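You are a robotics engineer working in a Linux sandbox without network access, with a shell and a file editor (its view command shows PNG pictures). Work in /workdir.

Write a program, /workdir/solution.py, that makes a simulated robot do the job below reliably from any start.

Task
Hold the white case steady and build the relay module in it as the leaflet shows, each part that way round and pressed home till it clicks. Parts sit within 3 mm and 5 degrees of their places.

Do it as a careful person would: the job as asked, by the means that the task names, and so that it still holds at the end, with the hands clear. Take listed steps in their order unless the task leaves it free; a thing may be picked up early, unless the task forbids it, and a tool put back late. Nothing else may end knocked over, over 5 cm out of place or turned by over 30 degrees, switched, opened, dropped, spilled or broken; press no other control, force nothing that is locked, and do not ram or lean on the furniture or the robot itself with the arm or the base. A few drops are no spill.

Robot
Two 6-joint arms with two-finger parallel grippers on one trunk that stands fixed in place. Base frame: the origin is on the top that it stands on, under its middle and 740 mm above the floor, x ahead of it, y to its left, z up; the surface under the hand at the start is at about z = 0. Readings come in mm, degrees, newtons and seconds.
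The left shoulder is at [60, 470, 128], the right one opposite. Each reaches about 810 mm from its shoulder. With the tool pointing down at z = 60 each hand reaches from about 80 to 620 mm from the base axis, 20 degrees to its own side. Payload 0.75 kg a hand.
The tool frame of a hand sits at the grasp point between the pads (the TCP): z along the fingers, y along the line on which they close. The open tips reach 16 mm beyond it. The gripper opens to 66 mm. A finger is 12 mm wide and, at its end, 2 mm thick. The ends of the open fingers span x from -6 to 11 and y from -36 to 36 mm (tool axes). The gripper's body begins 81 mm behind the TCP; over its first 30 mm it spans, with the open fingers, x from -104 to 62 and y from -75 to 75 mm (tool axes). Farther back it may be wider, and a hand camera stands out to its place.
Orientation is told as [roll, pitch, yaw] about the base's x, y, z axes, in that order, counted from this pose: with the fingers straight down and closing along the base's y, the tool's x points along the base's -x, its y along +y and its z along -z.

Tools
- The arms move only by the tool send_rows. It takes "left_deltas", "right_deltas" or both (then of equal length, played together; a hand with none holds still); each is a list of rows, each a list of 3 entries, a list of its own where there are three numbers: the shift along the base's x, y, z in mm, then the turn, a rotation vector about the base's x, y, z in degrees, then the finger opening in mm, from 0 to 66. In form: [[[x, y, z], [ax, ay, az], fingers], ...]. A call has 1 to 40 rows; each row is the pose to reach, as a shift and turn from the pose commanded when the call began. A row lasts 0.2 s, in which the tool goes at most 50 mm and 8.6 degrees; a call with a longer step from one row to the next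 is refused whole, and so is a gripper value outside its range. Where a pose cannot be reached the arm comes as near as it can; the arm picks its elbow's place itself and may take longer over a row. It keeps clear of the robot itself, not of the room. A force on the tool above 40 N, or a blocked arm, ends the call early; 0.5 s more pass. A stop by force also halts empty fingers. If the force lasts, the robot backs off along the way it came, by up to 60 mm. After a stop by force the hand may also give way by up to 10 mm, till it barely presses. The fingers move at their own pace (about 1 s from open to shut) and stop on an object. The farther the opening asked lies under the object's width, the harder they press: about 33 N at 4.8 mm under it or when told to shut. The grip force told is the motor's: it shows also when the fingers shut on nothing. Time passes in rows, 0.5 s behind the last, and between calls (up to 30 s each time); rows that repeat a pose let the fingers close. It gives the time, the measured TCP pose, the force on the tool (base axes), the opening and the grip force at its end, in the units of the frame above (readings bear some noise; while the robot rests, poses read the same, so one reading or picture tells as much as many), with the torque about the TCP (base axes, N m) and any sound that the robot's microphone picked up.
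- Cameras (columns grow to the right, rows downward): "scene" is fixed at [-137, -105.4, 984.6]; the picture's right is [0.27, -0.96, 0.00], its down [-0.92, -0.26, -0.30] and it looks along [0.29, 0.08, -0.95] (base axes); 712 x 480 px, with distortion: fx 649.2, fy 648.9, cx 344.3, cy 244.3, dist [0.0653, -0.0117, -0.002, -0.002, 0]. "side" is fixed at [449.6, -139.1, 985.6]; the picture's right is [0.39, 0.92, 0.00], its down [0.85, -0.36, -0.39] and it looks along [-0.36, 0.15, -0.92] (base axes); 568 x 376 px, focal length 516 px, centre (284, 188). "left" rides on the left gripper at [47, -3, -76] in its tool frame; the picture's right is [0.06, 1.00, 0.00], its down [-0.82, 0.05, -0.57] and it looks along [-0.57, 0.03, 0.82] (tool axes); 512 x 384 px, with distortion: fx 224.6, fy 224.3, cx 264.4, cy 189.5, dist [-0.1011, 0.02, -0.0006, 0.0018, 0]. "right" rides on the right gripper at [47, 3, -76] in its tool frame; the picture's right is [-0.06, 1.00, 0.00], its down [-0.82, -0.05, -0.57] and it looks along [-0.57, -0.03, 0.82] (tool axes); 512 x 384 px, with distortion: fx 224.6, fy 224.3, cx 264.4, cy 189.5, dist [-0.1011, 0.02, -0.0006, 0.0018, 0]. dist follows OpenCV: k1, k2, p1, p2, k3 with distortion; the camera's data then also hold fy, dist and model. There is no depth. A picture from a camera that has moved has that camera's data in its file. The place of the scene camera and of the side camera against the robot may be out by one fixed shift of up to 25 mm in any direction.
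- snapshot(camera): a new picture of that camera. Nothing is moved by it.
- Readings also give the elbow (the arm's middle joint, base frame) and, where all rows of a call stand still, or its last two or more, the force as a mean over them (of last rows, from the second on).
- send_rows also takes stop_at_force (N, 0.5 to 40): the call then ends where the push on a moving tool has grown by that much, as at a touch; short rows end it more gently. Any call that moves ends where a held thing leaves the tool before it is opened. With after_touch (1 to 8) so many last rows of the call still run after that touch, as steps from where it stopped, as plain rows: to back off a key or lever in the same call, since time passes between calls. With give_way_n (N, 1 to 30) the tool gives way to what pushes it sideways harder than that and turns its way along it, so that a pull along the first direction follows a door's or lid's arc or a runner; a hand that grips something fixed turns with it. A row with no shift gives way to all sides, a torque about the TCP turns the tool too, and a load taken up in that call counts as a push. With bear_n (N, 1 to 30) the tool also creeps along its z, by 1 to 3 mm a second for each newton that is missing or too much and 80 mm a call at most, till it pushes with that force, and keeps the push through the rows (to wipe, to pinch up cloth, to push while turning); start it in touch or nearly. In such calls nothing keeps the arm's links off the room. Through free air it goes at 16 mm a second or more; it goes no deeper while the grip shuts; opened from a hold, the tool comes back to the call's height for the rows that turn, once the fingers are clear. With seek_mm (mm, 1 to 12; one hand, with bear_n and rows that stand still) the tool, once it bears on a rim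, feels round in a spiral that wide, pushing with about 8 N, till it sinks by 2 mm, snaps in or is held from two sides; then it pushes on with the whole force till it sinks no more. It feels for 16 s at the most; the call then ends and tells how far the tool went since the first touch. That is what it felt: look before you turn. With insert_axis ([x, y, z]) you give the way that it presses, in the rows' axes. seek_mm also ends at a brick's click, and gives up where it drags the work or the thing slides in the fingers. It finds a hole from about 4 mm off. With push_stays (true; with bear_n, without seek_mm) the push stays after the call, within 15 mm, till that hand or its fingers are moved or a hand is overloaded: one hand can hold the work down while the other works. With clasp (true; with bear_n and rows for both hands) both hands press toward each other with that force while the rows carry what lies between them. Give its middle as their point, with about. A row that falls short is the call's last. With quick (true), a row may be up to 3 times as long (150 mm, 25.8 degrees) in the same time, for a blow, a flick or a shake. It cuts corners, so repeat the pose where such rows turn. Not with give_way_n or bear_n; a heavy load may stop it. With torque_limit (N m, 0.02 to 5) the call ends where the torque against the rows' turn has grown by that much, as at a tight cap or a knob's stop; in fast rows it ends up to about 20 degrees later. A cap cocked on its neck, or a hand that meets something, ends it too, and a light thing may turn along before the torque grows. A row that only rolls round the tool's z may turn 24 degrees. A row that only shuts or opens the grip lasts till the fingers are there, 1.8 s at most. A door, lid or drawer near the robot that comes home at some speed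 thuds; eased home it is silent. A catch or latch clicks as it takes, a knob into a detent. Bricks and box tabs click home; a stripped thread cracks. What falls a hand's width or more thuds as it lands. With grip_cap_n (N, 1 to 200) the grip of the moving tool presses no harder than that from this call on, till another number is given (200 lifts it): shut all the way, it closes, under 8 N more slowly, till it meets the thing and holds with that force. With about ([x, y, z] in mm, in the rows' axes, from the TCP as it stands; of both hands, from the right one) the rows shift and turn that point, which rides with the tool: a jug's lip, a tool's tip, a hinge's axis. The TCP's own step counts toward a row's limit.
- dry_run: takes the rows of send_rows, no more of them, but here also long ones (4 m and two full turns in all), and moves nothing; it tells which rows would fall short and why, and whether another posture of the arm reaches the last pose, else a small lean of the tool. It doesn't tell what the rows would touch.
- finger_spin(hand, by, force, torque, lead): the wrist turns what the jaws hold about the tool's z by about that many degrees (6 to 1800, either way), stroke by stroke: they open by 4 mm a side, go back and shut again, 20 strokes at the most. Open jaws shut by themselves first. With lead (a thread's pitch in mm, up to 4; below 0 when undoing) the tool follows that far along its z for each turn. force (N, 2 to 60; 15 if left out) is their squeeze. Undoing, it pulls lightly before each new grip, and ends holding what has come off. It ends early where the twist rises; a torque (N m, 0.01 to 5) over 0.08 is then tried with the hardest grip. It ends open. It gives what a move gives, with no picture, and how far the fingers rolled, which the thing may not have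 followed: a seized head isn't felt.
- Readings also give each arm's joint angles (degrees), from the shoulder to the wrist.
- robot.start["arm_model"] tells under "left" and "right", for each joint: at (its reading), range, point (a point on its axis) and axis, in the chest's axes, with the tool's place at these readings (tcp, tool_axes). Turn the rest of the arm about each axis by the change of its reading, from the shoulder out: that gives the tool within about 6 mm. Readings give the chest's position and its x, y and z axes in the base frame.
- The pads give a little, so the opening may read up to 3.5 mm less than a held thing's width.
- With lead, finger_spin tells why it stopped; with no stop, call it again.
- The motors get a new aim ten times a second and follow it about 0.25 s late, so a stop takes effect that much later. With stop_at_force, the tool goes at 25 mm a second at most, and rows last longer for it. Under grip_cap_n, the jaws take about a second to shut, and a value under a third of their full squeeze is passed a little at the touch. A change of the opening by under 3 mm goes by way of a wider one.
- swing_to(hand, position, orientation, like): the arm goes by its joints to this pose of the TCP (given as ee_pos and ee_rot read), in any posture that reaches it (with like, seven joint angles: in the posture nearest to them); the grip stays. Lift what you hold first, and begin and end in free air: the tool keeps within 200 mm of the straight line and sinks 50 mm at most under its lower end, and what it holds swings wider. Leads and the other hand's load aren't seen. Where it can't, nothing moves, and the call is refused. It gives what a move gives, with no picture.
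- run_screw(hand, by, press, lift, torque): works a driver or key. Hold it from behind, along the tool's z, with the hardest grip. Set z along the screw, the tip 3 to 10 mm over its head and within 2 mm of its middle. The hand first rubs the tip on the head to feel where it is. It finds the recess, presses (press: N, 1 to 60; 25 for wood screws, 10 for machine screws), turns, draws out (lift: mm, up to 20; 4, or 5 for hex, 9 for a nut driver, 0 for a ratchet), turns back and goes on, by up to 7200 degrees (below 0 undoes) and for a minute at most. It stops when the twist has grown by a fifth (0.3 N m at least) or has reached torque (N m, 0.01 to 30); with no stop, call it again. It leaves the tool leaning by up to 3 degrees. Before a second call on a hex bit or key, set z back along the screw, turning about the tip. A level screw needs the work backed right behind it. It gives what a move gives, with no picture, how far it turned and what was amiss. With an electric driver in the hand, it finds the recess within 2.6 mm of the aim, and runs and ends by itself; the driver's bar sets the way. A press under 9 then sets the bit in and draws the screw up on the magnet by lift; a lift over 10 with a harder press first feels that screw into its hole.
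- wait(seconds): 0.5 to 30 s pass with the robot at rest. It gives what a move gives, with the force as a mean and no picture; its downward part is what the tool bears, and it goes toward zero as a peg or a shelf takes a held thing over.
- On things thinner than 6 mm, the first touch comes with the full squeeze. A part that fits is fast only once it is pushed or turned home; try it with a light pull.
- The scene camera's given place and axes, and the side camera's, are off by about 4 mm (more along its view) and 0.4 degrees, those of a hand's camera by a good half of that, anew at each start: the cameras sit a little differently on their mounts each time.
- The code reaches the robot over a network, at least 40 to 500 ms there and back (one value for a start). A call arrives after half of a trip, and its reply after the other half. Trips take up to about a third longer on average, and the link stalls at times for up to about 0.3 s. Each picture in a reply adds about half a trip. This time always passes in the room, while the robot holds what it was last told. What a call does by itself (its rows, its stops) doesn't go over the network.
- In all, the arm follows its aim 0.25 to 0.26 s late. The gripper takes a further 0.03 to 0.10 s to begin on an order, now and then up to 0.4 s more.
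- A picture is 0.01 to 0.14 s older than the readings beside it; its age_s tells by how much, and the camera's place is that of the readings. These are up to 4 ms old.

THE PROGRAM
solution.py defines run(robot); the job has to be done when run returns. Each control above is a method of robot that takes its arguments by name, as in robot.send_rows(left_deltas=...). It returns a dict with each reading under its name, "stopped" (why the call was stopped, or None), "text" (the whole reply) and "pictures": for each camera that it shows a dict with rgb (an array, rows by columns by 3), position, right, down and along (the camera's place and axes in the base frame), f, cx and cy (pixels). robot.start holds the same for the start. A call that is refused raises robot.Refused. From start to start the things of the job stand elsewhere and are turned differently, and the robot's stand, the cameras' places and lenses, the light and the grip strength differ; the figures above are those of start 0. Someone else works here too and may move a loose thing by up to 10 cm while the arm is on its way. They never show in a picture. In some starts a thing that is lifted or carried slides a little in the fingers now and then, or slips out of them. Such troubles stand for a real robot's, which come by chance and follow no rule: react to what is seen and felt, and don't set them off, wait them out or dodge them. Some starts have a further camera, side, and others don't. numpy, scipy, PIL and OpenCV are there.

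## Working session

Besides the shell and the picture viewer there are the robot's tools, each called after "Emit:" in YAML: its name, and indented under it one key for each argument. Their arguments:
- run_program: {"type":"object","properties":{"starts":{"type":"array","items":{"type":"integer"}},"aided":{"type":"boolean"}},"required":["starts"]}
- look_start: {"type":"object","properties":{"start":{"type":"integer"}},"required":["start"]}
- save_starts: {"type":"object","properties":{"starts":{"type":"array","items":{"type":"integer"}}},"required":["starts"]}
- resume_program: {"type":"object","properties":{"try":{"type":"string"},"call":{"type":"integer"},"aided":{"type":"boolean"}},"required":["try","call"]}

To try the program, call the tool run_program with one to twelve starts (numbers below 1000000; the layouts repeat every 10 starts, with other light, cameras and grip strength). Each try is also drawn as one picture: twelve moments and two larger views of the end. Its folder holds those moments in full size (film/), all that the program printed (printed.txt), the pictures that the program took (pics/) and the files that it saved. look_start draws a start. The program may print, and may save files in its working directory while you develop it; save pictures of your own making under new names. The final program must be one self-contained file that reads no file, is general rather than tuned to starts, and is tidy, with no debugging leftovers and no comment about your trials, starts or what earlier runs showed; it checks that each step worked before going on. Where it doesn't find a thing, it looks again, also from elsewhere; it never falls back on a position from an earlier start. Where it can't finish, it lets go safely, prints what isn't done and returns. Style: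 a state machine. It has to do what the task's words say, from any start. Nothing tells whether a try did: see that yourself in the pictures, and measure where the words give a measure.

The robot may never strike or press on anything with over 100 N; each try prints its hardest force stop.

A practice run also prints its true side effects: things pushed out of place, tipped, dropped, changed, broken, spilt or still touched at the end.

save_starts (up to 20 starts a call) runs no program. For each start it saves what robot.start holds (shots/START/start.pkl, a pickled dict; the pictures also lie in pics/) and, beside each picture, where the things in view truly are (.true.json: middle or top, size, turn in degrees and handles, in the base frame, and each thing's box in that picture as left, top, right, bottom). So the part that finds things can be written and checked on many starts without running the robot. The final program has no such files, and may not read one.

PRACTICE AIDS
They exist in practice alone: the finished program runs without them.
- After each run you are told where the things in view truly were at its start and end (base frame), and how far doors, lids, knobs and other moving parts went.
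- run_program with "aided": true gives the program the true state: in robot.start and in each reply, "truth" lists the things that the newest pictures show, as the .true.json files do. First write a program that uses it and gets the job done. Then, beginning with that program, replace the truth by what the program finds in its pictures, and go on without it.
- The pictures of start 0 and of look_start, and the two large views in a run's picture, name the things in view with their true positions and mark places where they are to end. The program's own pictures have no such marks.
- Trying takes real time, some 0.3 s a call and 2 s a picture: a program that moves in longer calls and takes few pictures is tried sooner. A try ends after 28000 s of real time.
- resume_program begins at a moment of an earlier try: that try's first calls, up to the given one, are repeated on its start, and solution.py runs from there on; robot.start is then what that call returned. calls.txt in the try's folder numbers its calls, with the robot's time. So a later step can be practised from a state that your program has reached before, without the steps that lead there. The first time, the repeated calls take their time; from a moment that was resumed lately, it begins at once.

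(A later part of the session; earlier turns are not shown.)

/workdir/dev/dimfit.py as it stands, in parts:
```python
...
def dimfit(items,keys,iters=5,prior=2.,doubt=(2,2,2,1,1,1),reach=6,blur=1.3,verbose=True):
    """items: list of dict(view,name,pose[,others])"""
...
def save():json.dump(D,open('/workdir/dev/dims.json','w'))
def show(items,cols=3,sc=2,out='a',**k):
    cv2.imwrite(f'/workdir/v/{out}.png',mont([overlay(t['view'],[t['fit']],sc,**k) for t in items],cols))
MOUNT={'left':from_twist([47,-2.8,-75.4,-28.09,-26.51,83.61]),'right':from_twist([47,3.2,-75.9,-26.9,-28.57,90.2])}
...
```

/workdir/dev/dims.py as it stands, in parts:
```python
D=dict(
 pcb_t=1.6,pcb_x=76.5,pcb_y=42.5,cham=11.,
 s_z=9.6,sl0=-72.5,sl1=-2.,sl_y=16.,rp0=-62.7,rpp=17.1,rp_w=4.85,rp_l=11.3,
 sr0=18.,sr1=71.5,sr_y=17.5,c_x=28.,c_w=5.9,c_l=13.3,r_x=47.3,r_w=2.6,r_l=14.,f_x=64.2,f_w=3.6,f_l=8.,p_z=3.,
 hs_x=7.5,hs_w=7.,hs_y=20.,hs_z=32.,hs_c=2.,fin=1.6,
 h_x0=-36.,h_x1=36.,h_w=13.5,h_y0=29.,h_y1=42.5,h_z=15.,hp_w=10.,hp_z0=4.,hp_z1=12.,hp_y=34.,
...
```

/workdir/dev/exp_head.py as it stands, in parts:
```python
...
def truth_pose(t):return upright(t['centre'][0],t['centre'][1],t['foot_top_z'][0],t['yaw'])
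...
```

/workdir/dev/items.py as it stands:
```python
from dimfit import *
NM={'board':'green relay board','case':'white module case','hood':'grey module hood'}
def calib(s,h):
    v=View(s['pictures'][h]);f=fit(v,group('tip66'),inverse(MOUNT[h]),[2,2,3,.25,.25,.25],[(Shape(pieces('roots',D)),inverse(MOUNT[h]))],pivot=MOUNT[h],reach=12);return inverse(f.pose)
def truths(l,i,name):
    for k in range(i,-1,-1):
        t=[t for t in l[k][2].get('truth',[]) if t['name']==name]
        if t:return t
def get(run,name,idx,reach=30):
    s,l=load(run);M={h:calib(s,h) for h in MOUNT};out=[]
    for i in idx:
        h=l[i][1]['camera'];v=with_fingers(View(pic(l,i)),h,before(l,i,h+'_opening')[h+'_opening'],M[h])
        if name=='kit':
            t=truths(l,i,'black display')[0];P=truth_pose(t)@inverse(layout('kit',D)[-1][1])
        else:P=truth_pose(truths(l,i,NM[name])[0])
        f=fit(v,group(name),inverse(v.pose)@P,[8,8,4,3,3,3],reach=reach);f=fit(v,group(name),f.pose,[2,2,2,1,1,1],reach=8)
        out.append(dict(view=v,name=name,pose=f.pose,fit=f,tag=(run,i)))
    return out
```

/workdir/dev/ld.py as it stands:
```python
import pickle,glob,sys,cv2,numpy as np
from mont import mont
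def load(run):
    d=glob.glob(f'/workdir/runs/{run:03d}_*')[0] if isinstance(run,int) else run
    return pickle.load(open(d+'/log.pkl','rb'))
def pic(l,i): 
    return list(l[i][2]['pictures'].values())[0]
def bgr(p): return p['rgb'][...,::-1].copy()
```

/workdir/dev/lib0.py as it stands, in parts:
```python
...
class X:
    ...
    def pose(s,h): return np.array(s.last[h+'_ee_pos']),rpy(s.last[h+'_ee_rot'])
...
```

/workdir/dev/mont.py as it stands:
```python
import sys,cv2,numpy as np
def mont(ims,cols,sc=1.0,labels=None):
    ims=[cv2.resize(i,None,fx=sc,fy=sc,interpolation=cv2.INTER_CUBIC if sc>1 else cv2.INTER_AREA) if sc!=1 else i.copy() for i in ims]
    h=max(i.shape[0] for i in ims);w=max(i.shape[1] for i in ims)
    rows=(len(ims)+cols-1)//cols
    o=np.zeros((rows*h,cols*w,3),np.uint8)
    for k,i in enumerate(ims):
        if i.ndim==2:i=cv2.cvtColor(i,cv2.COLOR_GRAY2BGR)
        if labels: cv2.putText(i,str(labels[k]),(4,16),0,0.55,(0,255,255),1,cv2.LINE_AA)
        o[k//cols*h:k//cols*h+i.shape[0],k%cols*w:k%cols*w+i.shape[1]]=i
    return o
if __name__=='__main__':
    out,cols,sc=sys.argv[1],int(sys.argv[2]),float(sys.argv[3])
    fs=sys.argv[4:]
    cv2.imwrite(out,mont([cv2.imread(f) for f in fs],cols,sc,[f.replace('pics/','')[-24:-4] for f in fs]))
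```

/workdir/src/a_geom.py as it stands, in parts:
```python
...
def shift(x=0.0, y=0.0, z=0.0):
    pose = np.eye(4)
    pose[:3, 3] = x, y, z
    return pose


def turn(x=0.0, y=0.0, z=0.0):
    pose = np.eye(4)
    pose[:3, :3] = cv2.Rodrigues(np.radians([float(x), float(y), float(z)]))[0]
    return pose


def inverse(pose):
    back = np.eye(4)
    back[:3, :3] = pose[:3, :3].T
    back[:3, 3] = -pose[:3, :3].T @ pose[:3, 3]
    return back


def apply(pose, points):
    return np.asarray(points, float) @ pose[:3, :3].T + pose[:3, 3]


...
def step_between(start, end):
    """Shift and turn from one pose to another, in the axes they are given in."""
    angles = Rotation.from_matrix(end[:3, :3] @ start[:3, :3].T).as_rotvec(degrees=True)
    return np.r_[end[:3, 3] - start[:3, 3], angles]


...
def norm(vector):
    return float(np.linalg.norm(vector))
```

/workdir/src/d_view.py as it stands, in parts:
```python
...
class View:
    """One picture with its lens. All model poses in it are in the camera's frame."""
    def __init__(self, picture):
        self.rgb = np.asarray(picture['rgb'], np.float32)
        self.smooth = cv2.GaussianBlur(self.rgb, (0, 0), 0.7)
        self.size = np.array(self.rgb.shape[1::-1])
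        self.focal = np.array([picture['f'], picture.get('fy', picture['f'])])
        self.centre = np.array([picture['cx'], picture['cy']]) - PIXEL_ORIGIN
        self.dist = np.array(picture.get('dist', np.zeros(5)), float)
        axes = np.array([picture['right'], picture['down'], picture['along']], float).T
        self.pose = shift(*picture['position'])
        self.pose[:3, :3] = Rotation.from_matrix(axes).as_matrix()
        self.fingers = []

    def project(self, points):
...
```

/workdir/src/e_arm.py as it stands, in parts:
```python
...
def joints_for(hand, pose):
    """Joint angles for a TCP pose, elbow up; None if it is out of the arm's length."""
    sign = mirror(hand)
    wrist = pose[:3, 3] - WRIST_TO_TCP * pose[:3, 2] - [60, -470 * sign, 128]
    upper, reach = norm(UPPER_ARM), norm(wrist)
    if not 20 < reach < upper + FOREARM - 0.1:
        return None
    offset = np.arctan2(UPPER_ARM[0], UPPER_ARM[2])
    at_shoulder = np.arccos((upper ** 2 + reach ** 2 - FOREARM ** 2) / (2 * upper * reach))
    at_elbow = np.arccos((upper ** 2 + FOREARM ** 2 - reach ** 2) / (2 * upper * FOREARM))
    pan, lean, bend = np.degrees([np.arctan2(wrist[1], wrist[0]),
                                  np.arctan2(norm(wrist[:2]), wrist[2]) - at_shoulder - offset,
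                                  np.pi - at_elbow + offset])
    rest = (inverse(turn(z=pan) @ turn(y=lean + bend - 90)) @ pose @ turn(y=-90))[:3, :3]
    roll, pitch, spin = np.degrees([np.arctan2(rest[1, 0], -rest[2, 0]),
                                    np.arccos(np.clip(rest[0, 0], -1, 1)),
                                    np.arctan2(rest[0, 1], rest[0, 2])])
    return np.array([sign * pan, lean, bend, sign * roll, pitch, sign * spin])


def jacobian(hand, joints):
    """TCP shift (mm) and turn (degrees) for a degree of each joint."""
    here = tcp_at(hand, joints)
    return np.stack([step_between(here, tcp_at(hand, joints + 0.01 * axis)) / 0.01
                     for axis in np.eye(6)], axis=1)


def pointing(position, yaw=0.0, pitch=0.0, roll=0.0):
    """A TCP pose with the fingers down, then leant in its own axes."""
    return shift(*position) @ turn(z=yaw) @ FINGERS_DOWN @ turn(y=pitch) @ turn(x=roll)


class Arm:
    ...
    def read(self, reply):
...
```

View /workdir/v/a.png

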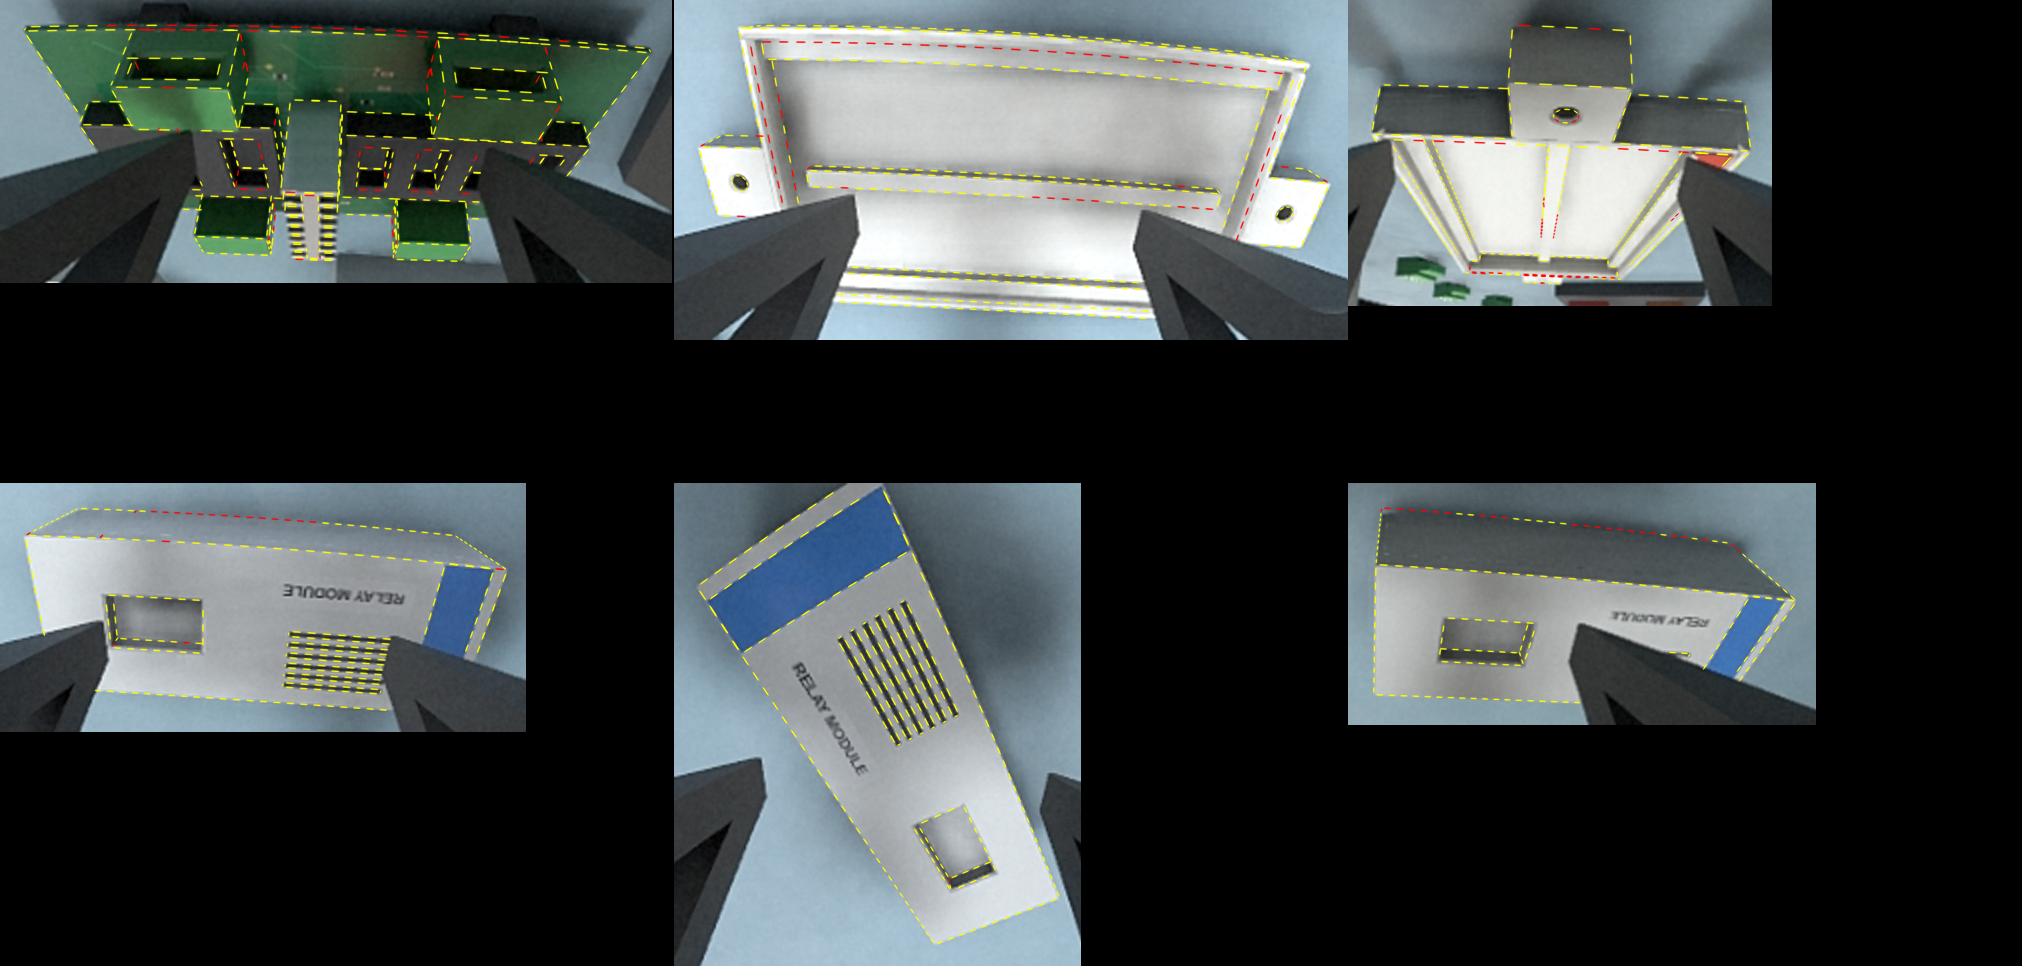

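```bash
cd /workdir/dev; cat > t.py <<'E'
from items import *
s,l=load(8)
T={t['name']+str(k):t for k,t in enumerate(s['truth'])}
d=[t for t in s['truth'] if t['name']=='black display'][0];P=truth_pose(d)
print([(t['name'][:9],apply(inverse(P),t['centre']).round(1)[:2].tolist()) for t in s['truth'] if t['foot_top_z'][0]==5])
D.update(t_rad=-75,t_con=-31,t_fus=7,t_dis=67,t_my=-30,t_ry=29,t_r0=-72)
it=get(4,'kit',[35,37,39,41,43])+get(8,'kit',[60,66,72,78,84,86])
print([round(t['fit'].support,2) for t in it])
it=[t for t in it if t['fit'].support>.4]
keys='tray_x tray_y tray_z t_r0 t_rp t_ry t_my t_rad t_con t_fus rel_w rel_l con_lw con_ll con_w con_l rad_w rad_l rad_lw rad_l0 rad_l1 rad_d rad_r rad_h fus_w fus_l fus_h con_h dis_h sc_x sc_y0 sc_y1 bt_x bt_y bt_r'.split()
dimfit(it,keys,iters=8,reach=8);save()
show(it[-6:],3,2)
E
python t.py
```

```text
[('orange re', [-138.3, 59.8]), ('blue rela', [-42.2, 59.9]), ('blue rela', [-90.2, 59.4]), ('orange re', [5.9, 59.4]), ('silver co', [-98.1, -0.1]), ('red radio', [-142.2, -0.4]), ('yellow fu', [-60.1, -0.1]), ('black dis', [0.0, 0.0])]
[0.58, 0.62, 0.66, 0.53, 0.58, 0.72, 0.72, 0.6, 0.7, 0.54, 0.5]
tray_x=101.49(0.11) tray_y=52.96(0.12) tray_z=11.15(0.14) t_r0=-72.97(0.18) t_rp=48.70(0.07) t_ry=32.19(0.14) t_my=-28.73(0.12) t_rad=-76.90(0.17) t_con=-32.44(0.13) t_fus=6.17(0.10) rel_w=6.24(0.03) rel_l=14.48(0.06) con_lw=7.83(0.06) con_ll=15.79(0.09) con_w=7.79(0.06) con_l=15.71(0.07) rad_w=6.02(0.08) rad_l=16.16(0.09) rad_lw=5.63(0.11) rad_l0=-14.84(0.19) rad_l1=4.81(0.20) rad_d=10.29(0.25) rad_r=2.91(0.19) rad_h=31.32(0.17) fus_w=6.05(0.06) fus_l=10.95(0.07) fus_h=27.83(0.20) con_h=28.42(0.13) dis_h=19.93(0.14) sc_x=21.41(0.09) sc_y0=-3.04(0.09) sc_y1=15.46(0.09) bt_x=14.21(0.10) bt_y=-11.04(0.09) bt_r=3.58(0.06)
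support [0.84, 0.81, 0.84, 0.84, 0.78, 0.81, 0.87, 0.82, 0.84, 0.87, 0.82]
```

View /workdir/v/a.png

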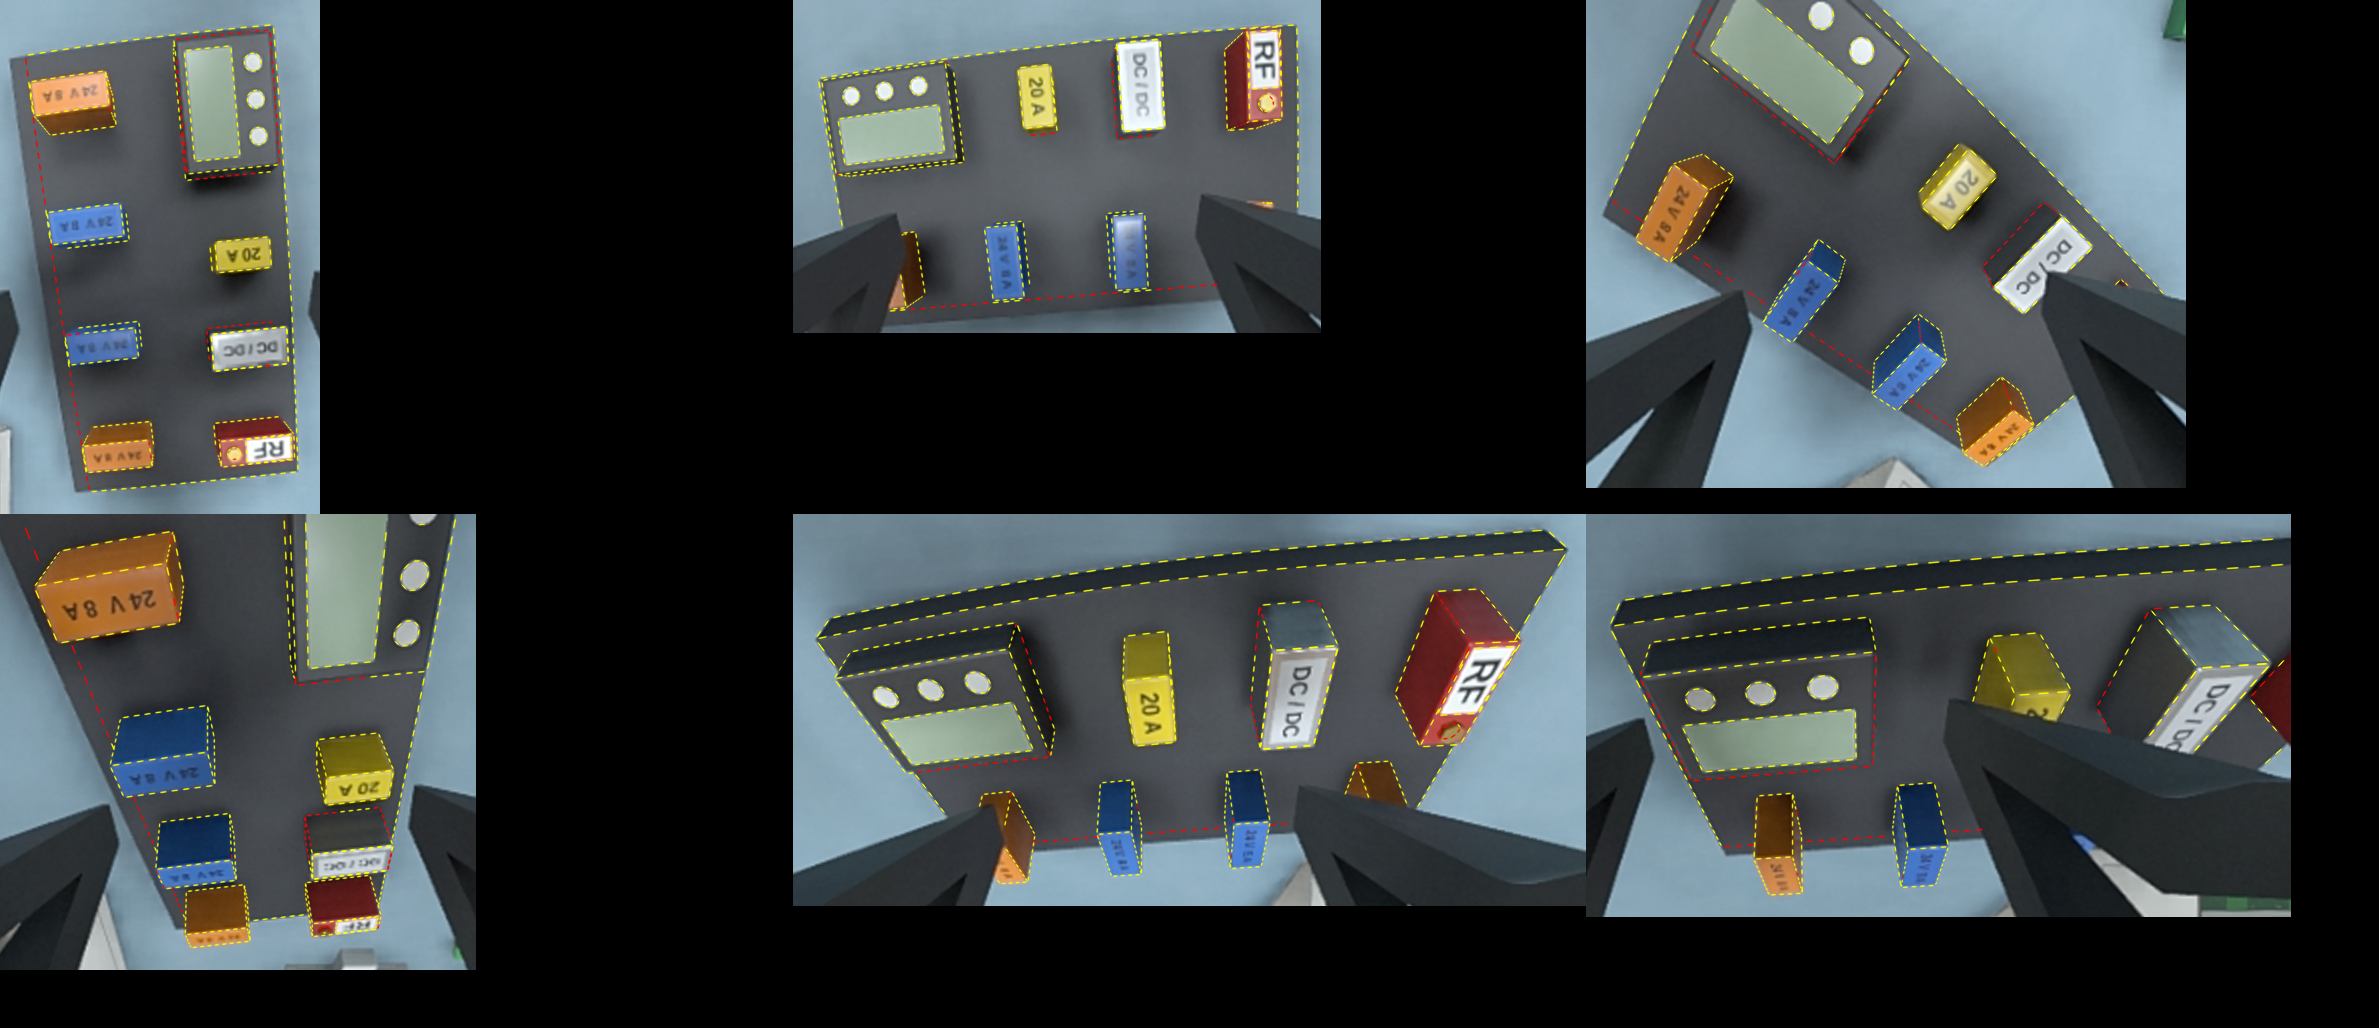

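```bash
cd /workdir/dev; cat > t.py <<'E'
from items import *
for st in range(10):
    T=pickle.load(open(f'/workdir/shots/{st}/start.pkl','rb')).get('truth')
    if T is None:
        T={}
        for f in glob.glob(f'/workdir/shots/{st}/pics/*.true.json')+glob.glob(f'/workdir/shots/{st+10}/pics/*.true.json'):
            for t in json.load(open(f))['things']:T[(t['name'],tuple(np.round(np.array(t['centre'])/4)))]=t
        T=list(T.values())
    d=[t for t in T if t['name']=='black display'][0];P=truth_pose(d)
    print(st,sorted([(t['name'][:3],*apply(inverse(P),t['centre']).round()[:2].astype(int).tolist()) for t in T if t['foot_top_z'][0]==5]))
    print('   ',[(t['name'].split()[-1],*[int(x) for x in t['centre'][:2]],int(t['yaw'])) for t in T if t['foot_top_z'][0]!=5 or t is d])
D.update(t_rad=-75,t_con=-31,t_fus=7,t_dis=67,t_my=-30,t_ry=30,t_r0=-71.2,t_rp=48,tray_y=57,con_lw=6,con_ll=14,rad_h=31.5)
it=get(4,'kit',[35,37,39,41,43])+get(8,'kit',[60,66,72,78,84,86])
keys='tray_x tray_y tray_z rel_w rel_l rel_h rel_f con_lw con_ll con_w con_l rad_w rad_l rad_lw rad_l0 rad_l1 rad_d rad_r rad_h fus_w fus_l fus_h con_h dis_x dis_y dis_h sc_x sc_y0 sc_y1 bt_x bt_y bt_r'.split()
dimfit(it,keys,iters=8,reach=8);save()
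show(it[-4:],2,1.8)
E
python t.py
```

```text
0 [('bla', 0, 0), ('blu', -90, 61), ('blu', -42, 60), ('ora', -138, 60), ('ora', 7, 60), ('red', -142, 0), ('sil', -98, 1), ('yel', -60, 0)]
    [('case', 167, 38, -64), ('board', 55, 281, -89), ('hood', 224, 262, -103), ('display', 178, -303, -76), ('plug', -67, -113, -80), ('plug', 64, -202, -64), ('plug', -2, -259, 53), ('plug', -30, -343, 121), ('leaflet', 384, 120, -90)]
1 [('bla', 0, 0), ('blu', -91, 59), ('blu', -43, 60), ('ora', -139, 59), ('ora', 5, 59), ('red', -142, -1), ('sil', -98, -1), ('yel', -60, 0)]
    [('case', 111, 19, -93), ('board', 9, 252, -63), ('hood', 244, 174, -58), ('display', 158, -268, -114), ('plug', 90, -140, -64), ('plug', 62, -232, -96), ('plug', -9, -142, 118), ('plug', 65, -286, 66), ('leaflet', 455, -50, -87)]
2 [('bla', 0, 0), ('blu', -91, 60), ('blu', -42, 61), ('ora', -138, 60), ('ora', 6, 60), ('red', -142, -1), ('sil', -98, 0), ('yel', -60, 1)]
    [('case', 181, 22, -56), ('board', 48, 278, -118), ('hood', 224, 274, -69), ('display', 187, -323, -125), ('plug', 102, -156, -121), ('plug', 33, -155, -121), ('plug', 66, -216, 101), ('plug', 56, -278, 55), ('leaflet', 465, 107, -106)]
3 [('bla', 0, 0), ('blu', -90, 60), ('blu', -42, 60), ('ora', -139, 60), ('ora', 6, 60), ('red', -142, 0), ('sil', -98, 0), ('yel', -60, 1)]
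    [('case', 194, 22, -101), ('board', 45, 249, -95), ('hood', 197, 290, -122), ('display', 242, -299, -68), ('plug', 96, -48, -71), ('plug', 64, -191, -108), ('plug', 26, -252, 74), ('plug', 122, -367, 80), ('leaflet', 491, 94, -93)]
4 [('bla', 0, 0), ('blu', -90, 60), ('blu', -42, 60), ('ora', -138, 60), ('ora', 6, 60), ('red', -143, 0), ('sil', -98, 0), ('yel', -60, -1)]
    [('case', 156, 26, -56), ('board', -6, 260, -69), ('hood', 216, 321, -109), ('display', 177, -326, -79), ('plug', -14, -90, -114), ('plug', 20, -154, -116), ('plug', -40, -235, 71), ('plug', 8, -229, 117), ('leaflet', 420, 60, -97)]
5 [('bla', 0, 0), ('blu', -90, 60), ('blu', -42, 60), ('ora', -138, 59), ('ora', 6, 60), ('red', -142, 0), ('sil', -98, 0), ('yel', -60, 0)]
    [('case', 142, 18, -109), ('board', 17, 268, -78), ('hood', 150, 275, -103), ('display', 129, -300, -99), ('plug', -26, -162, -80), ('plug', 17, -161, -89), ('plug', -23, -214, 75), ('plug', 25, -211, 109), ('leaflet', 388, 60, -82), ('clips', 520, 455, -86)]
6 [('bla', 0, 0), ('blu', -90, 60), ('blu', -42, 60), ('ora', -138, 61), ('ora', 6, 60), ('red', -142, 1), ('sil', -98, 0), ('yel', -60, 0)]
    [('case', 187, 30, -67), ('board', -15, 231, -110), ('hood', 196, 259, -121), ('display', 210, -303, -88), ('plug', 89, -126, -95), ('plug', 42, -226, -57), ('plug', 7, -300, 81), ('plug', -43, -245, 82), ('leaflet', 445, -12, -97)]
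7 [('bla', 0, 0), ('blu', -90, 59), ('blu', -42, 60), ('ora', -138, 60), ('ora', 6, 59), ('red', -142, 0), ('sil', -98, 0), ('yel', -60, 0)]
    [('case', 186, 52, -104), ('board', 55, 269, -105), ('hood', 215, 304, -112), ('display', 161, -293, -93), ('plug', 73, -49, -82), ('plug', 55, -133, -63), ('plug', 72, -283, 78), ('plug', 69, -201, 122), ('leaflet', 431, 11, -105)]
8 [('bla', 0, 0), ('blu', -91, 60), ('blu', -43, 60), ('ora', -138, 59), ('ora', 5, 61), ('red', -142, -1), ('sil', -98, -1), ('yel', -60, 0)]
    [('case', 174, -5, -90), ('board', 61, 297, -71), ('hood', 193, 270, -103), ('display', 210, -318, -87), ('plug', -9, -127, -65), ('plug', 79, -178, -126), ('plug', 18, -224, 79), ('plug', 4, -292, 78), ('leaflet', 486, 7, -79)]
9 [('bla', 0, 0), ('blu', -90, 61), ('blu', -42, 60), ('ora', -137, 61), ('ora', 7, 61), ('red', -142, 1), ('sil', -98, 1), ('yel', -60, 1)]
    [('case', 162, 31, -122), ('board', 50, 249, -98), ('hood', 276, 300, -79), ('display', 185, -334, -99), ('plug', 93, -120, -98), ('plug', 153, -136, -73), ('plug', 123, -206, 103), ('plug', 90, -254, 70), ('leaflet', 511, 85, -87)]
tray_x=99.61(0.09) tray_y=54.82(0.05) tray_z=11.56(0.14) rel_w=6.16(0.04) rel_l=14.17(0.05) rel_h=29.19(0.15) rel_f=7.00(2.00) con_lw=7.77(0.06) con_ll=15.64(0.08) con_w=7.72(0.05) con_l=15.67(0.07) rad_w=5.92(0.07) rad_l=15.76(0.09) rad_lw=5.63(0.11) rad_l0=-14.85(0.19) rad_l1=4.79(0.20) rad_d=10.31(0.24) rad_r=2.96(0.18) rad_h=31.06(0.15) fus_w=5.97(0.05) fus_l=10.95(0.07) fus_h=26.85(0.20) con_h=27.81(0.12) dis_x=25.58(0.07) dis_y=18.99(0.06) dis_h=19.05(0.14) sc_x=20.99(0.08) sc_y0=-3.17(0.09) sc_y1=15.01(0.09) bt_x=13.97(0.10) bt_y=-11.03(0.09) bt_r=3.50(0.06)
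support [0.83, 0.82, 0.88, 0.82, 0.68, 0.81, 0.87, 0.84, 0.83, 0.88, 0.84]
```

View /workdir/v/a.png

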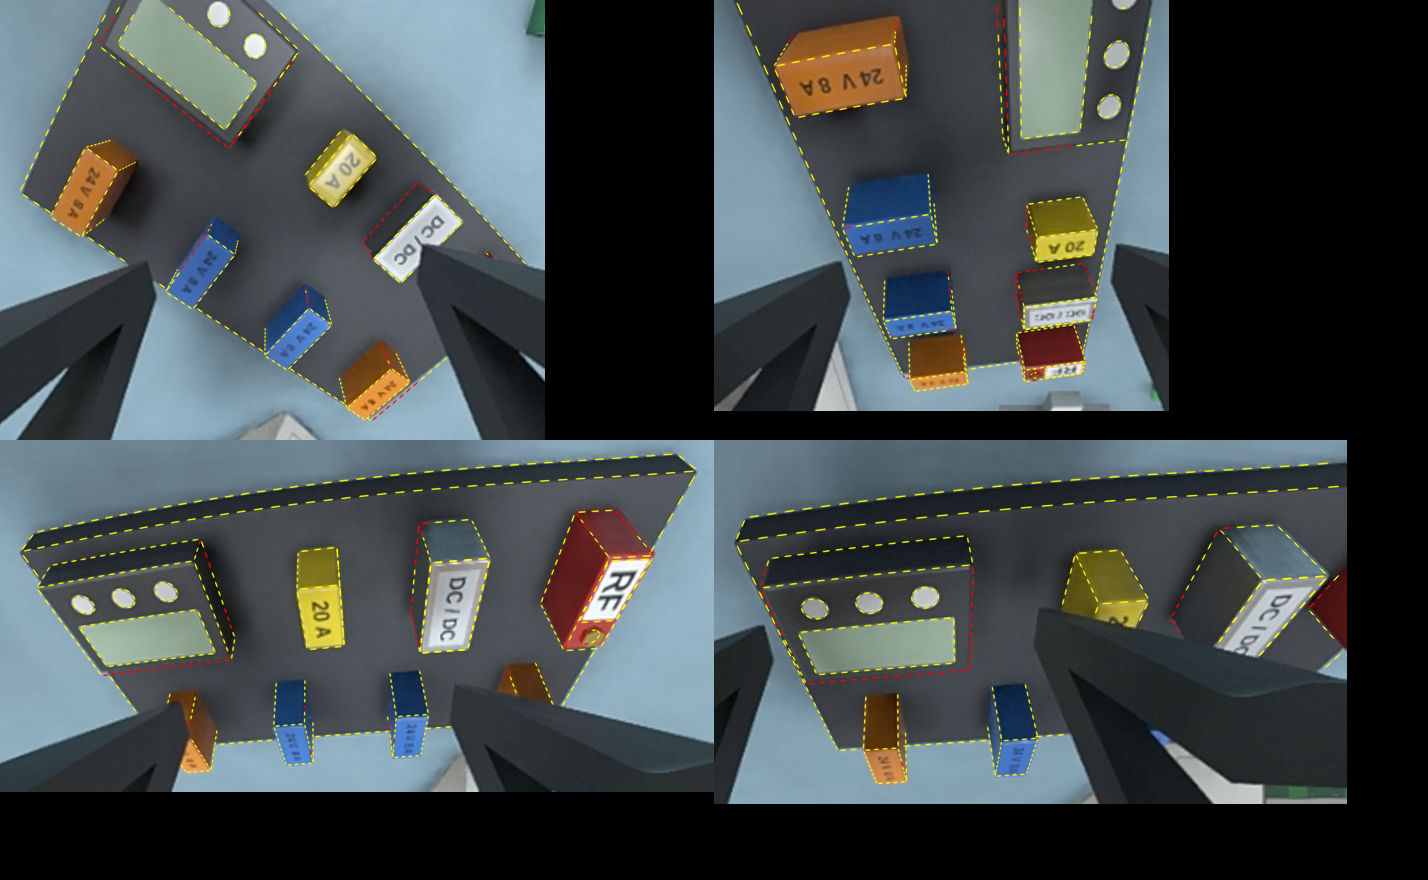

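```bash
cd /workdir/dev
python - <<'E'
from ld import *
import re,collections
C=collections.Counter()
for d in sorted(glob.glob('/workdir/runs/*/log.pkl')):
    s,l=pickle.load(open(d,'rb'))
    for n,k,r in l:
        if n=='dry_run' or r.get('stopped') or 'would' in r['text']:
            t=r['text'].split('\n')[0][:330];C[n+': '+re.sub(r'[\d.]+','#',t)]+=1
for k,v in C.items():print(v,k)
s,l=load(8);print(l[12][2]['text']);print(l[12][2].keys())
ims=[]
for st in(1,4,6,8):
    S=pickle.load(open(f'/workdir/shots/{st}/start.pkl','rb'))
    ims.append(bgr(S['pictures'].get('side',S['pictures']['scene'])));print(st,[(k,p['position']) for k,p in S['pictures'].items() if k in('side','scene')])
cv2.imwrite('../v/a.png',mont(ims,2))
E
```

```text
6 send_rows: t: #
t: 21.4
left_ee_pos: [203.5, 128.3, 21.9]
left_ee_rot: [-1.5, 10.9, -104.1]
left_contact_force: [-0.5, 0.8, 3.0]
left_mean force: [-0.1, 0.06, 2.74]
left_wrist_torque: [0.13, 0.08, 0.05]
left_opening: 66.0
left_finger_force: 0.0
left_joint angles: [69.8, 20.0, 0.0, 104.9, -5.4, 65.1, -31.4]
left_elbow: [115.2, 321.1, 390.0]
right_ee_pos: [170.6, -199.6, 150.8]
right_ee_rot: [-0.3, -0.3, 44.9]
right_contact_force: [-1.2, -3.6, -0.1]
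right_mean force: [-1.37, -4.06, 0.09]
right_wrist_torque: [-0.22, 0.16, -0.03]
right_opening: 66.0
right_finger_force: 0.0
right_joint angles: [68.0, -10.6, 0.0, 116.7, -0.3, 73.8, 23.1]
right_elbow: [60.7, -467.0, 433.9]
left joints allow a turn about the tool's z of: [140.0, -200.0]
chest position: [0.2, 0.1, 128.0]
chest axes: [[1.0, 0.0, 0.0], [0.0, 1.0, 0.0], [0.0, 0.0, 1.0]]
dict_keys(['stopped', 'text', 't', 'left_ee_pos', 'left_ee_rot', 'left_contact_force', 'left_mean force', 'left_wrist_torque', 'left_opening', 'left_finger_force', 'left_joint angles', 'left_elbow', 'right_ee_pos', 'right_ee_rot', 'right_contact_force', 'right_mean force', 'right_wrist_torque', 'right_opening', 'right_finger_force', 'right_joint angles', 'right_elbow', "left joints allow a turn about the tool's z of", 'chest position', 'chest axes', 'truth', 'pictures'])
1 [('scene', array([-153.2, -249.3,  981.3])), ('side', array([  428.6, -1123.5,   628.7]))]
4 [('scene', array([-106.8,   11. ,  979.5])), ('side', array([-482.3, -466.7,  435.1]))]
6 [('scene', array([-108.8,   -5.4,  970.9])), ('side', array([-493.2, -451.5,  467. ]))]
8 [('scene', array([-520.4,  453.7,  416.8])), ('side', array([ -84. , -195.8,  963.3]))]
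```

View /workdir/v/a.png

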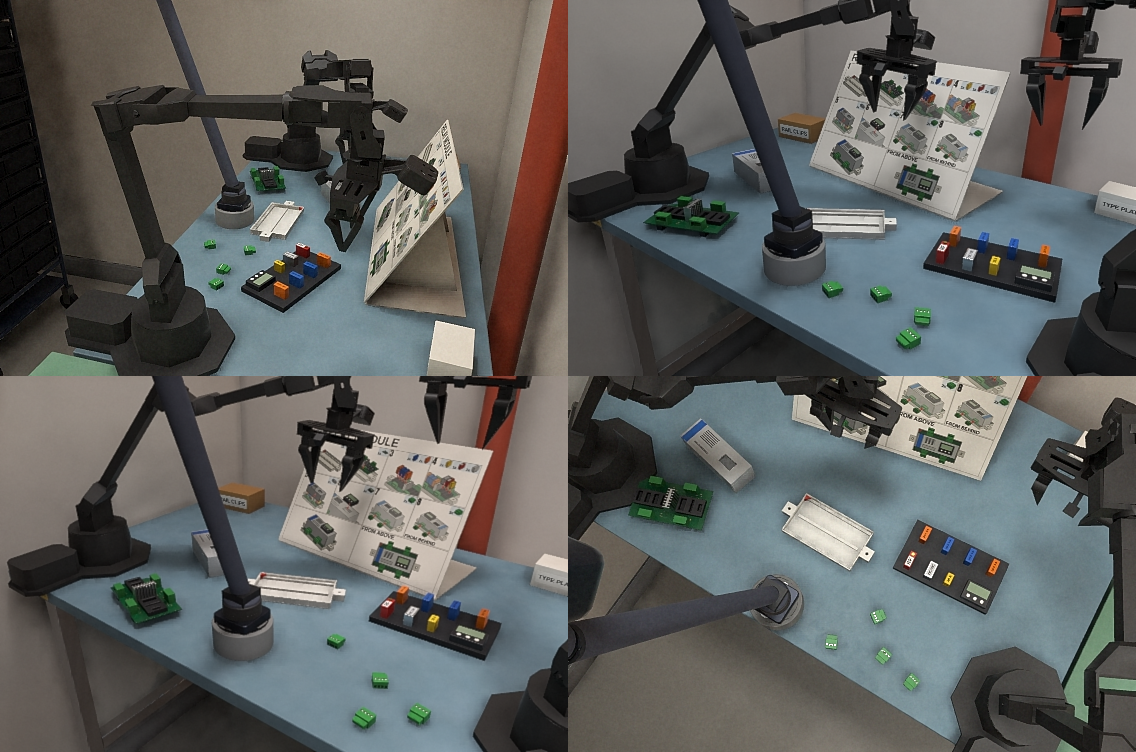

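```bash
cd /workdir/dev; python - <<'E'
from ld import *
for st in range(20):
    S=pickle.load(open(f'/workdir/shots/{st}/start.pkl','rb'))
    print(st,[(k,p['position'].round().astype(int).tolist(),p['along'].round(2).tolist(),round(p['f'])) for k,p in S['pictures'].items() if k in('side','scene')],np.round(S['left_ee_pos']).tolist(),np.round(S['right_ee_pos']).tolist()) if st<12 else None
for d in sorted(glob.glob('/workdir/runs/*/log.pkl')):
    s,l=pickle.load(open(d,'rb'))
    for n,k,r in l:
        if r.get('stopped') or 'would' in r['text']:
            print(r.get('stopped'),'|',[x[:300] for x in r['text'].split('\n') if not x.startswith(('left_','right_','t:','chest','left j','right j'))])
E
```

```text
0 [('scene', [-137, -105, 985], [0.29, 0.08, -0.95], 649), ('side', [450, -139, 986], [-0.36, 0.15, -0.92], 516)] [354.0, 29.0, 208.0] [425.0, -330.0, 232.0]
1 [('scene', [-153, -249, 981], [0.33, 0.15, -0.93], 649), ('side', [429, -1124, 629], [-0.25, 0.88, -0.41], 516)] [290.0, 9.0, 207.0] [355.0, -408.0, 236.0]
2 [('scene', [-401, -508, 589], [0.63, 0.55, -0.55], 642), ('side', [242, -804, 512], [-0.09, 0.82, -0.57], 516)] [290.0, 16.0, 207.0] [330.0, -307.0, 249.0]
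3 [('scene', [-133, 92, 953], [0.33, -0.09, -0.94], 594), ('side', [572, -697, 423], [-0.47, 0.79, -0.4], 516)] [349.0, 63.0, 207.0] [332.0, -254.0, 258.0]
4 [('scene', [-107, 11, 980], [0.26, 0.04, -0.96], 641), ('side', [-482, -467, 435], [0.73, 0.55, -0.4], 477)] [290.0, 10.0, 208.0] [388.0, -275.0, 210.0]
5 [('scene', [-105, -66, 965], [0.22, 0.05, -0.97], 649), ('side', [401, -700, 444], [-0.43, 0.78, -0.45], 506)] [290.0, 9.0, 207.0] [312.0, -279.0, 314.0]
6 [('scene', [-109, -5, 971], [0.24, 0.04, -0.97], 649), ('side', [-493, -452, 467], [0.73, 0.53, -0.44], 470)] [290.0, 15.0, 208.0] [273.0, -226.0, 324.0]
7 [('scene', [-29, -19, 971], [0.15, 0.08, -0.98], 606), ('side', [-327, -608, 331], [0.6, 0.75, -0.27], 496)] [339.0, 103.0, 208.0] [362.0, -210.0, 210.0]
8 [('scene', [-520, 454, 417], [0.77, -0.52, -0.36], 636), ('side', [-84, -196, 963], [0.22, 0.13, -0.97], 503)] [290.0, 11.0, 208.0] [322.0, -338.0, 257.0]
9 [('scene', [4, 12, 993], [0.18, -0.02, -0.98], 596), ('side', [601, -654, 421], [-0.54, 0.73, -0.41], 516)] [344.0, 84.0, 208.0] [310.0, -281.0, 340.0]
10 [('scene', [-120, -30, 991], [0.25, 0.03, -0.97], 649), ('side', [356, -756, 495], [-0.3, 0.83, -0.47], 474)] [352.0, 40.0, 208.0] [309.0, -282.0, 276.0]
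11 [('scene', [-87, -167, 1021], [0.23, 0.08, -0.97], 608), ('side', [-407, -689, 405], [0.66, 0.68, -0.32], 516)] [290.0, 5.0, 207.0] [354.0, -380.0, 316.0]
stopped in row 9 (left hand): the arm was blocked (upper arm on something outside); the commanded pose is now the measured one | ['the left upper arm leant on something, up to 41 N', 'hardest press of base, trunk or arm so far: 41 N', 'stops so far: 1', 'stopped in row 9 (left hand): the arm was blocked (upper arm on something outside); the commanded pose is now the measured one']
stopped in row 4 (left hand): the force on the tool passed its limit at 46 N (the readings are from after the stop); the commanded pose is now the measured one | ['stops so far: 1, the hardest at 46 N', 'stopped in row 4 (left hand): the force on the tool passed its limit at 46 N (the readings are from after the stop); the commanded pose is now the measured one']
stopped in row 3 (left hand): the force on the tool passed its limit at 52 N (the readings are from after the stop); the commanded pose is now the measured one | ['stops so far: 2, the hardest at 52 N', 'stopped in row 3 (left hand): the force on the tool passed its limit at 52 N (the readings are from after the stop); the commanded pose is now the measured one']
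stopped in row 5 (left hand): the arm was blocked (upper arm on something outside); the commanded pose is now the measured one | ['the left upper arm leant on something, up to 36 N', 'hardest press of base, trunk or arm so far: 36 N', 'stops so far: 3, the hardest at 52 N', 'stopped in row 5 (left hand): the arm was blocked (upper arm on something outside); the commanded pose is now the measured one']
None | ["right hand out of reach, approached as far as the arm can: row 12 (row 12: the arm would meet the robot's body; short by 1.0 mm and 5.0 degrees)", 'hardest press of base, trunk or arm so far: 36 N', 'stops so far: 3, the hardest at 52 N']
None | ["right hand out of reach, approached as far as the arm can: row 1 (row 1: the arm would meet the robot's body; short by 5.0 mm and 2.0 degrees)", 'hardest press of base, trunk or arm so far: 36 N', 'stops so far: 3, the hardest at 52 N']
```

```bash
cd /workdir; cat > src/e_kin.py <<'E'
# ----------------------------------------------------------------------------
# Arms: kinematics, the room they take, and ways round obstacles.
# ----------------------------------------------------------------------------

HANDS = ('left', 'right')
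FINGERS_DOWN = np.diag([-1.0, 1.0, -1.0, 1.0])
UPPER_ARM, FOREARM, WRIST_TO_TCP = np.array([59.55, 0.0, 300.0]), 300.0, 199.7
JOINT_LOW = np.array([-170.0, -45.0, 12.0, -150.0, 8.0, -172.0])
JOINT_HIGH = np.array([170.0, 68.0, 172.0, 150.0, 123.0, 172.0])
OPEN = 66.0


def mirror(hand):
    return 1.0 if hand == 'right' else -1.0


def shoulder(hand):
    return np.array([60.0, -470.0 * mirror(hand), 128.0])


def hinge(axis, angles):
    """Turns about a coordinate axis, for any array of angles."""
    angles = np.radians(angles)
    poses = np.zeros(np.shape(angles) + (4, 4)) + np.eye(4)
    i, j = (axis + 1) % 3, (axis + 2) % 3
    poses[..., i, i] = poses[..., j, j] = np.cos(angles)
    poses[..., j, i], poses[..., i, j] = np.sin(angles), -np.sin(angles)
    return poses


def links(hand, joints):
    """Frames of the upper arm, the forearm, the wrist and the TCP, for one posture or many."""
    sign, angle = mirror(hand), np.asarray(joints, float).T
    upper = shift(*shoulder(hand)) @ hinge(2, sign * angle[0]) @ hinge(1, angle[1])
    fore = upper @ shift(*UPPER_ARM) @ hinge(1, angle[2] - 90)
    wrist = fore @ shift(FOREARM) @ hinge(0, sign * angle[3]) @ hinge(1, angle[4])
    return upper, fore, wrist, wrist @ hinge(0, sign * angle[5]) @ shift(WRIST_TO_TCP) @ hinge(1, 90)


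def tcp_at(hand, joints):
    return links(hand, joints)[3]


def joints_for(hand, pose):
    """Joint angles for a TCP pose, elbow up; None if it is out of the arm's length."""
    sign = mirror(hand)
    wrist = pose[:3, 3] - WRIST_TO_TCP * pose[:3, 2] - shoulder(hand)
    upper, reach = norm(UPPER_ARM), norm(wrist)
    if not 20 < reach < upper + FOREARM - 0.1:
        return None
    offset = np.arctan2(UPPER_ARM[0], UPPER_ARM[2])
    at_shoulder = np.arccos((upper ** 2 + reach ** 2 - FOREARM ** 2) / (2 * upper * reach))
    at_elbow = np.arccos((upper ** 2 + FOREARM ** 2 - reach ** 2) / (2 * upper * FOREARM))
    pan, lean, bend = np.degrees([np.arctan2(wrist[1], wrist[0]),
                                  np.arctan2(norm(wrist[:2]), wrist[2]) - at_shoulder - offset,
                                  np.pi - at_elbow + offset])
    rest = (inverse(turn(z=pan) @ turn(y=lean + bend - 90)) @ pose @ turn(y=-90))[:3, :3]
    roll, pitch, spin = np.degrees([np.arctan2(rest[1, 0], -rest[2, 0]),
                                    np.arccos(np.clip(rest[0, 0], -1, 1)),
                                    np.arctan2(rest[0, 1], rest[0, 2])])
    return np.array([sign * pan, lean, bend, sign * roll, pitch, sign * spin])


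def reachable(hand, pose):
    """Joint angles for a pose, if they lie within the joints' working ranges."""
    joints = joints_for(hand, pose)
    return joints if joints is not None and ((joints > JOINT_LOW) & (joints < JOINT_HIGH)).all() else None


def jacobian(hand, joints):
    """TCP shift (mm) and turn (degrees) for a degree of each joint."""
    here = tcp_at(hand, joints)
    return np.stack([step_between(here, there) / 0.01 for there in tcp_at(hand, joints + 0.01 * np.eye(6))], axis=1)


def pointing(position, yaw=0.0, pitch=0.0, roll=0.0):
    """A TCP pose with the fingers down, then leant in its own axes."""
    return shift(*position) @ turn(z=yaw) @ FINGERS_DOWN @ turn(y=pitch) @ turn(x=roll)


def beads(first, last, count):
    """Balls (x, y, z, radius) in a row."""
    return np.linspace(first, last, count)


UPPER_BALLS = np.r_[beads([0, 0, 100, 30], [0, 0, 300, 24], 6), beads([30, 0, 300, 32], [60, 0, 300, 36], 2)]
FORE_BALLS = np.r_[beads([45, 0, 0, 28], [150, 0, 0, 24], 4), beads([185, 0, 0, 32], [300, 0, 0, 32], 4)]
HAND_BALLS = np.r_[beads([0, 0, -190, 30], [0, 0, -125, 32], 3),
                   beads([12, -62, -96, 16], [12, 62, -96, 16], 7), beads([-12, -62, -96, 16], [-12, 62, -96, 16], 7),
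                   [[-42, 0, -122, 20], [50, 0, -80, 15], [32, 0, -98, 12]],
                   [[x, y, z, 15] for y in (-9, 9) for x, z in ((-78, -120), (-96, -111))]]
FINGER_BALLS = np.array([[0, 1, 13, 3], [6, 1, 13, 3], [-1, 2, 5, 4], [6, 2, 5, 4], [-2, 4, -4, 5], [6, 4, -4, 5],
                         [-3, 8, -16, 8], [7, 8, -16, 8], [-6, 14, -33, 12], [9, 14, -33, 12],
                         [-8, 22, -55, 17], [10, 22, -55, 18]], float)


def hand_balls(opening):
    finger = FINGER_BALLS + [0, opening / 2, 0, 0]
    return np.r_[HAND_BALLS, finger, finger * [1, -1, 1, 1]]


def placed(frames, balls):
    """Balls carried into the base frame by one frame or many."""
    centres = balls[:, :3] @ np.swapaxes(frames[..., :3, :3], -1, -2) + frames[..., None, :3, 3]
    return np.concatenate([centres, np.broadcast_to(balls[:, 3:], centres.shape[:-1] + (1,))], axis=-1)


def arm_balls(hand, joints, tool_balls):
    upper, fore, _, tool = links(hand, joints)
    return np.concatenate([placed(upper, UPPER_BALLS), placed(fore, FORE_BALLS), placed(tool, tool_balls)], axis=-2)


ROBOT_BALLS = np.r_[[[0, 0, 20, 51], [0, 0, 72, 44]], beads([-8, 0, 120, 24], [-190, 0, 640, 24], 20),
                    [[60 + x, y, z, r] for y in (-470, 470) for x, z, r in ((0, 45, 72), (0, 125, 58), (-140, 30, 70))]]
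E
cat > dev/t.py <<'E'
from vz import *
exec(open('/workdir/src/e_kin.py').read())
ims=[]
for st,c,box_ in((1,'side',(40,0,480,376)),(4,'side',(0,0,568,340)),(7,'side',(0,0,568,376)),(9,'side',(0,0,568,376))):
    S=pickle.load(open(f'/workdir/shots/{st}/start.pkl','rb'));v=View(S['pictures'][c]);sc=1.8
    o=cv2.resize((255*(v.rgb[...,::-1]/255)**.6).astype(np.uint8),None,fx=sc,fy=sc,interpolation=cv2.INTER_CUBIC)
    B=np.concatenate([ROBOT_BALLS]+[arm_balls(h,np.delete(S[h+'_joint angles'],2),hand_balls(66)) for h in HANDS])
    q=apply(inverse(v.pose),B[:,:3])
    for p,z,r in zip(v.project(q),q[:,2],B[:,3]):
        if z>50:cv2.circle(o,tuple(((p+.5)*sc).astype(int)),int(r*v.focal[0]/z*sc),(0,255,255),1,cv2.LINE_AA)
    ims.append(o[:600])
cv2.imwrite('../v/a.png',mont(ims,2))
E
cd dev; python t.py
```

```text
(no output)
```

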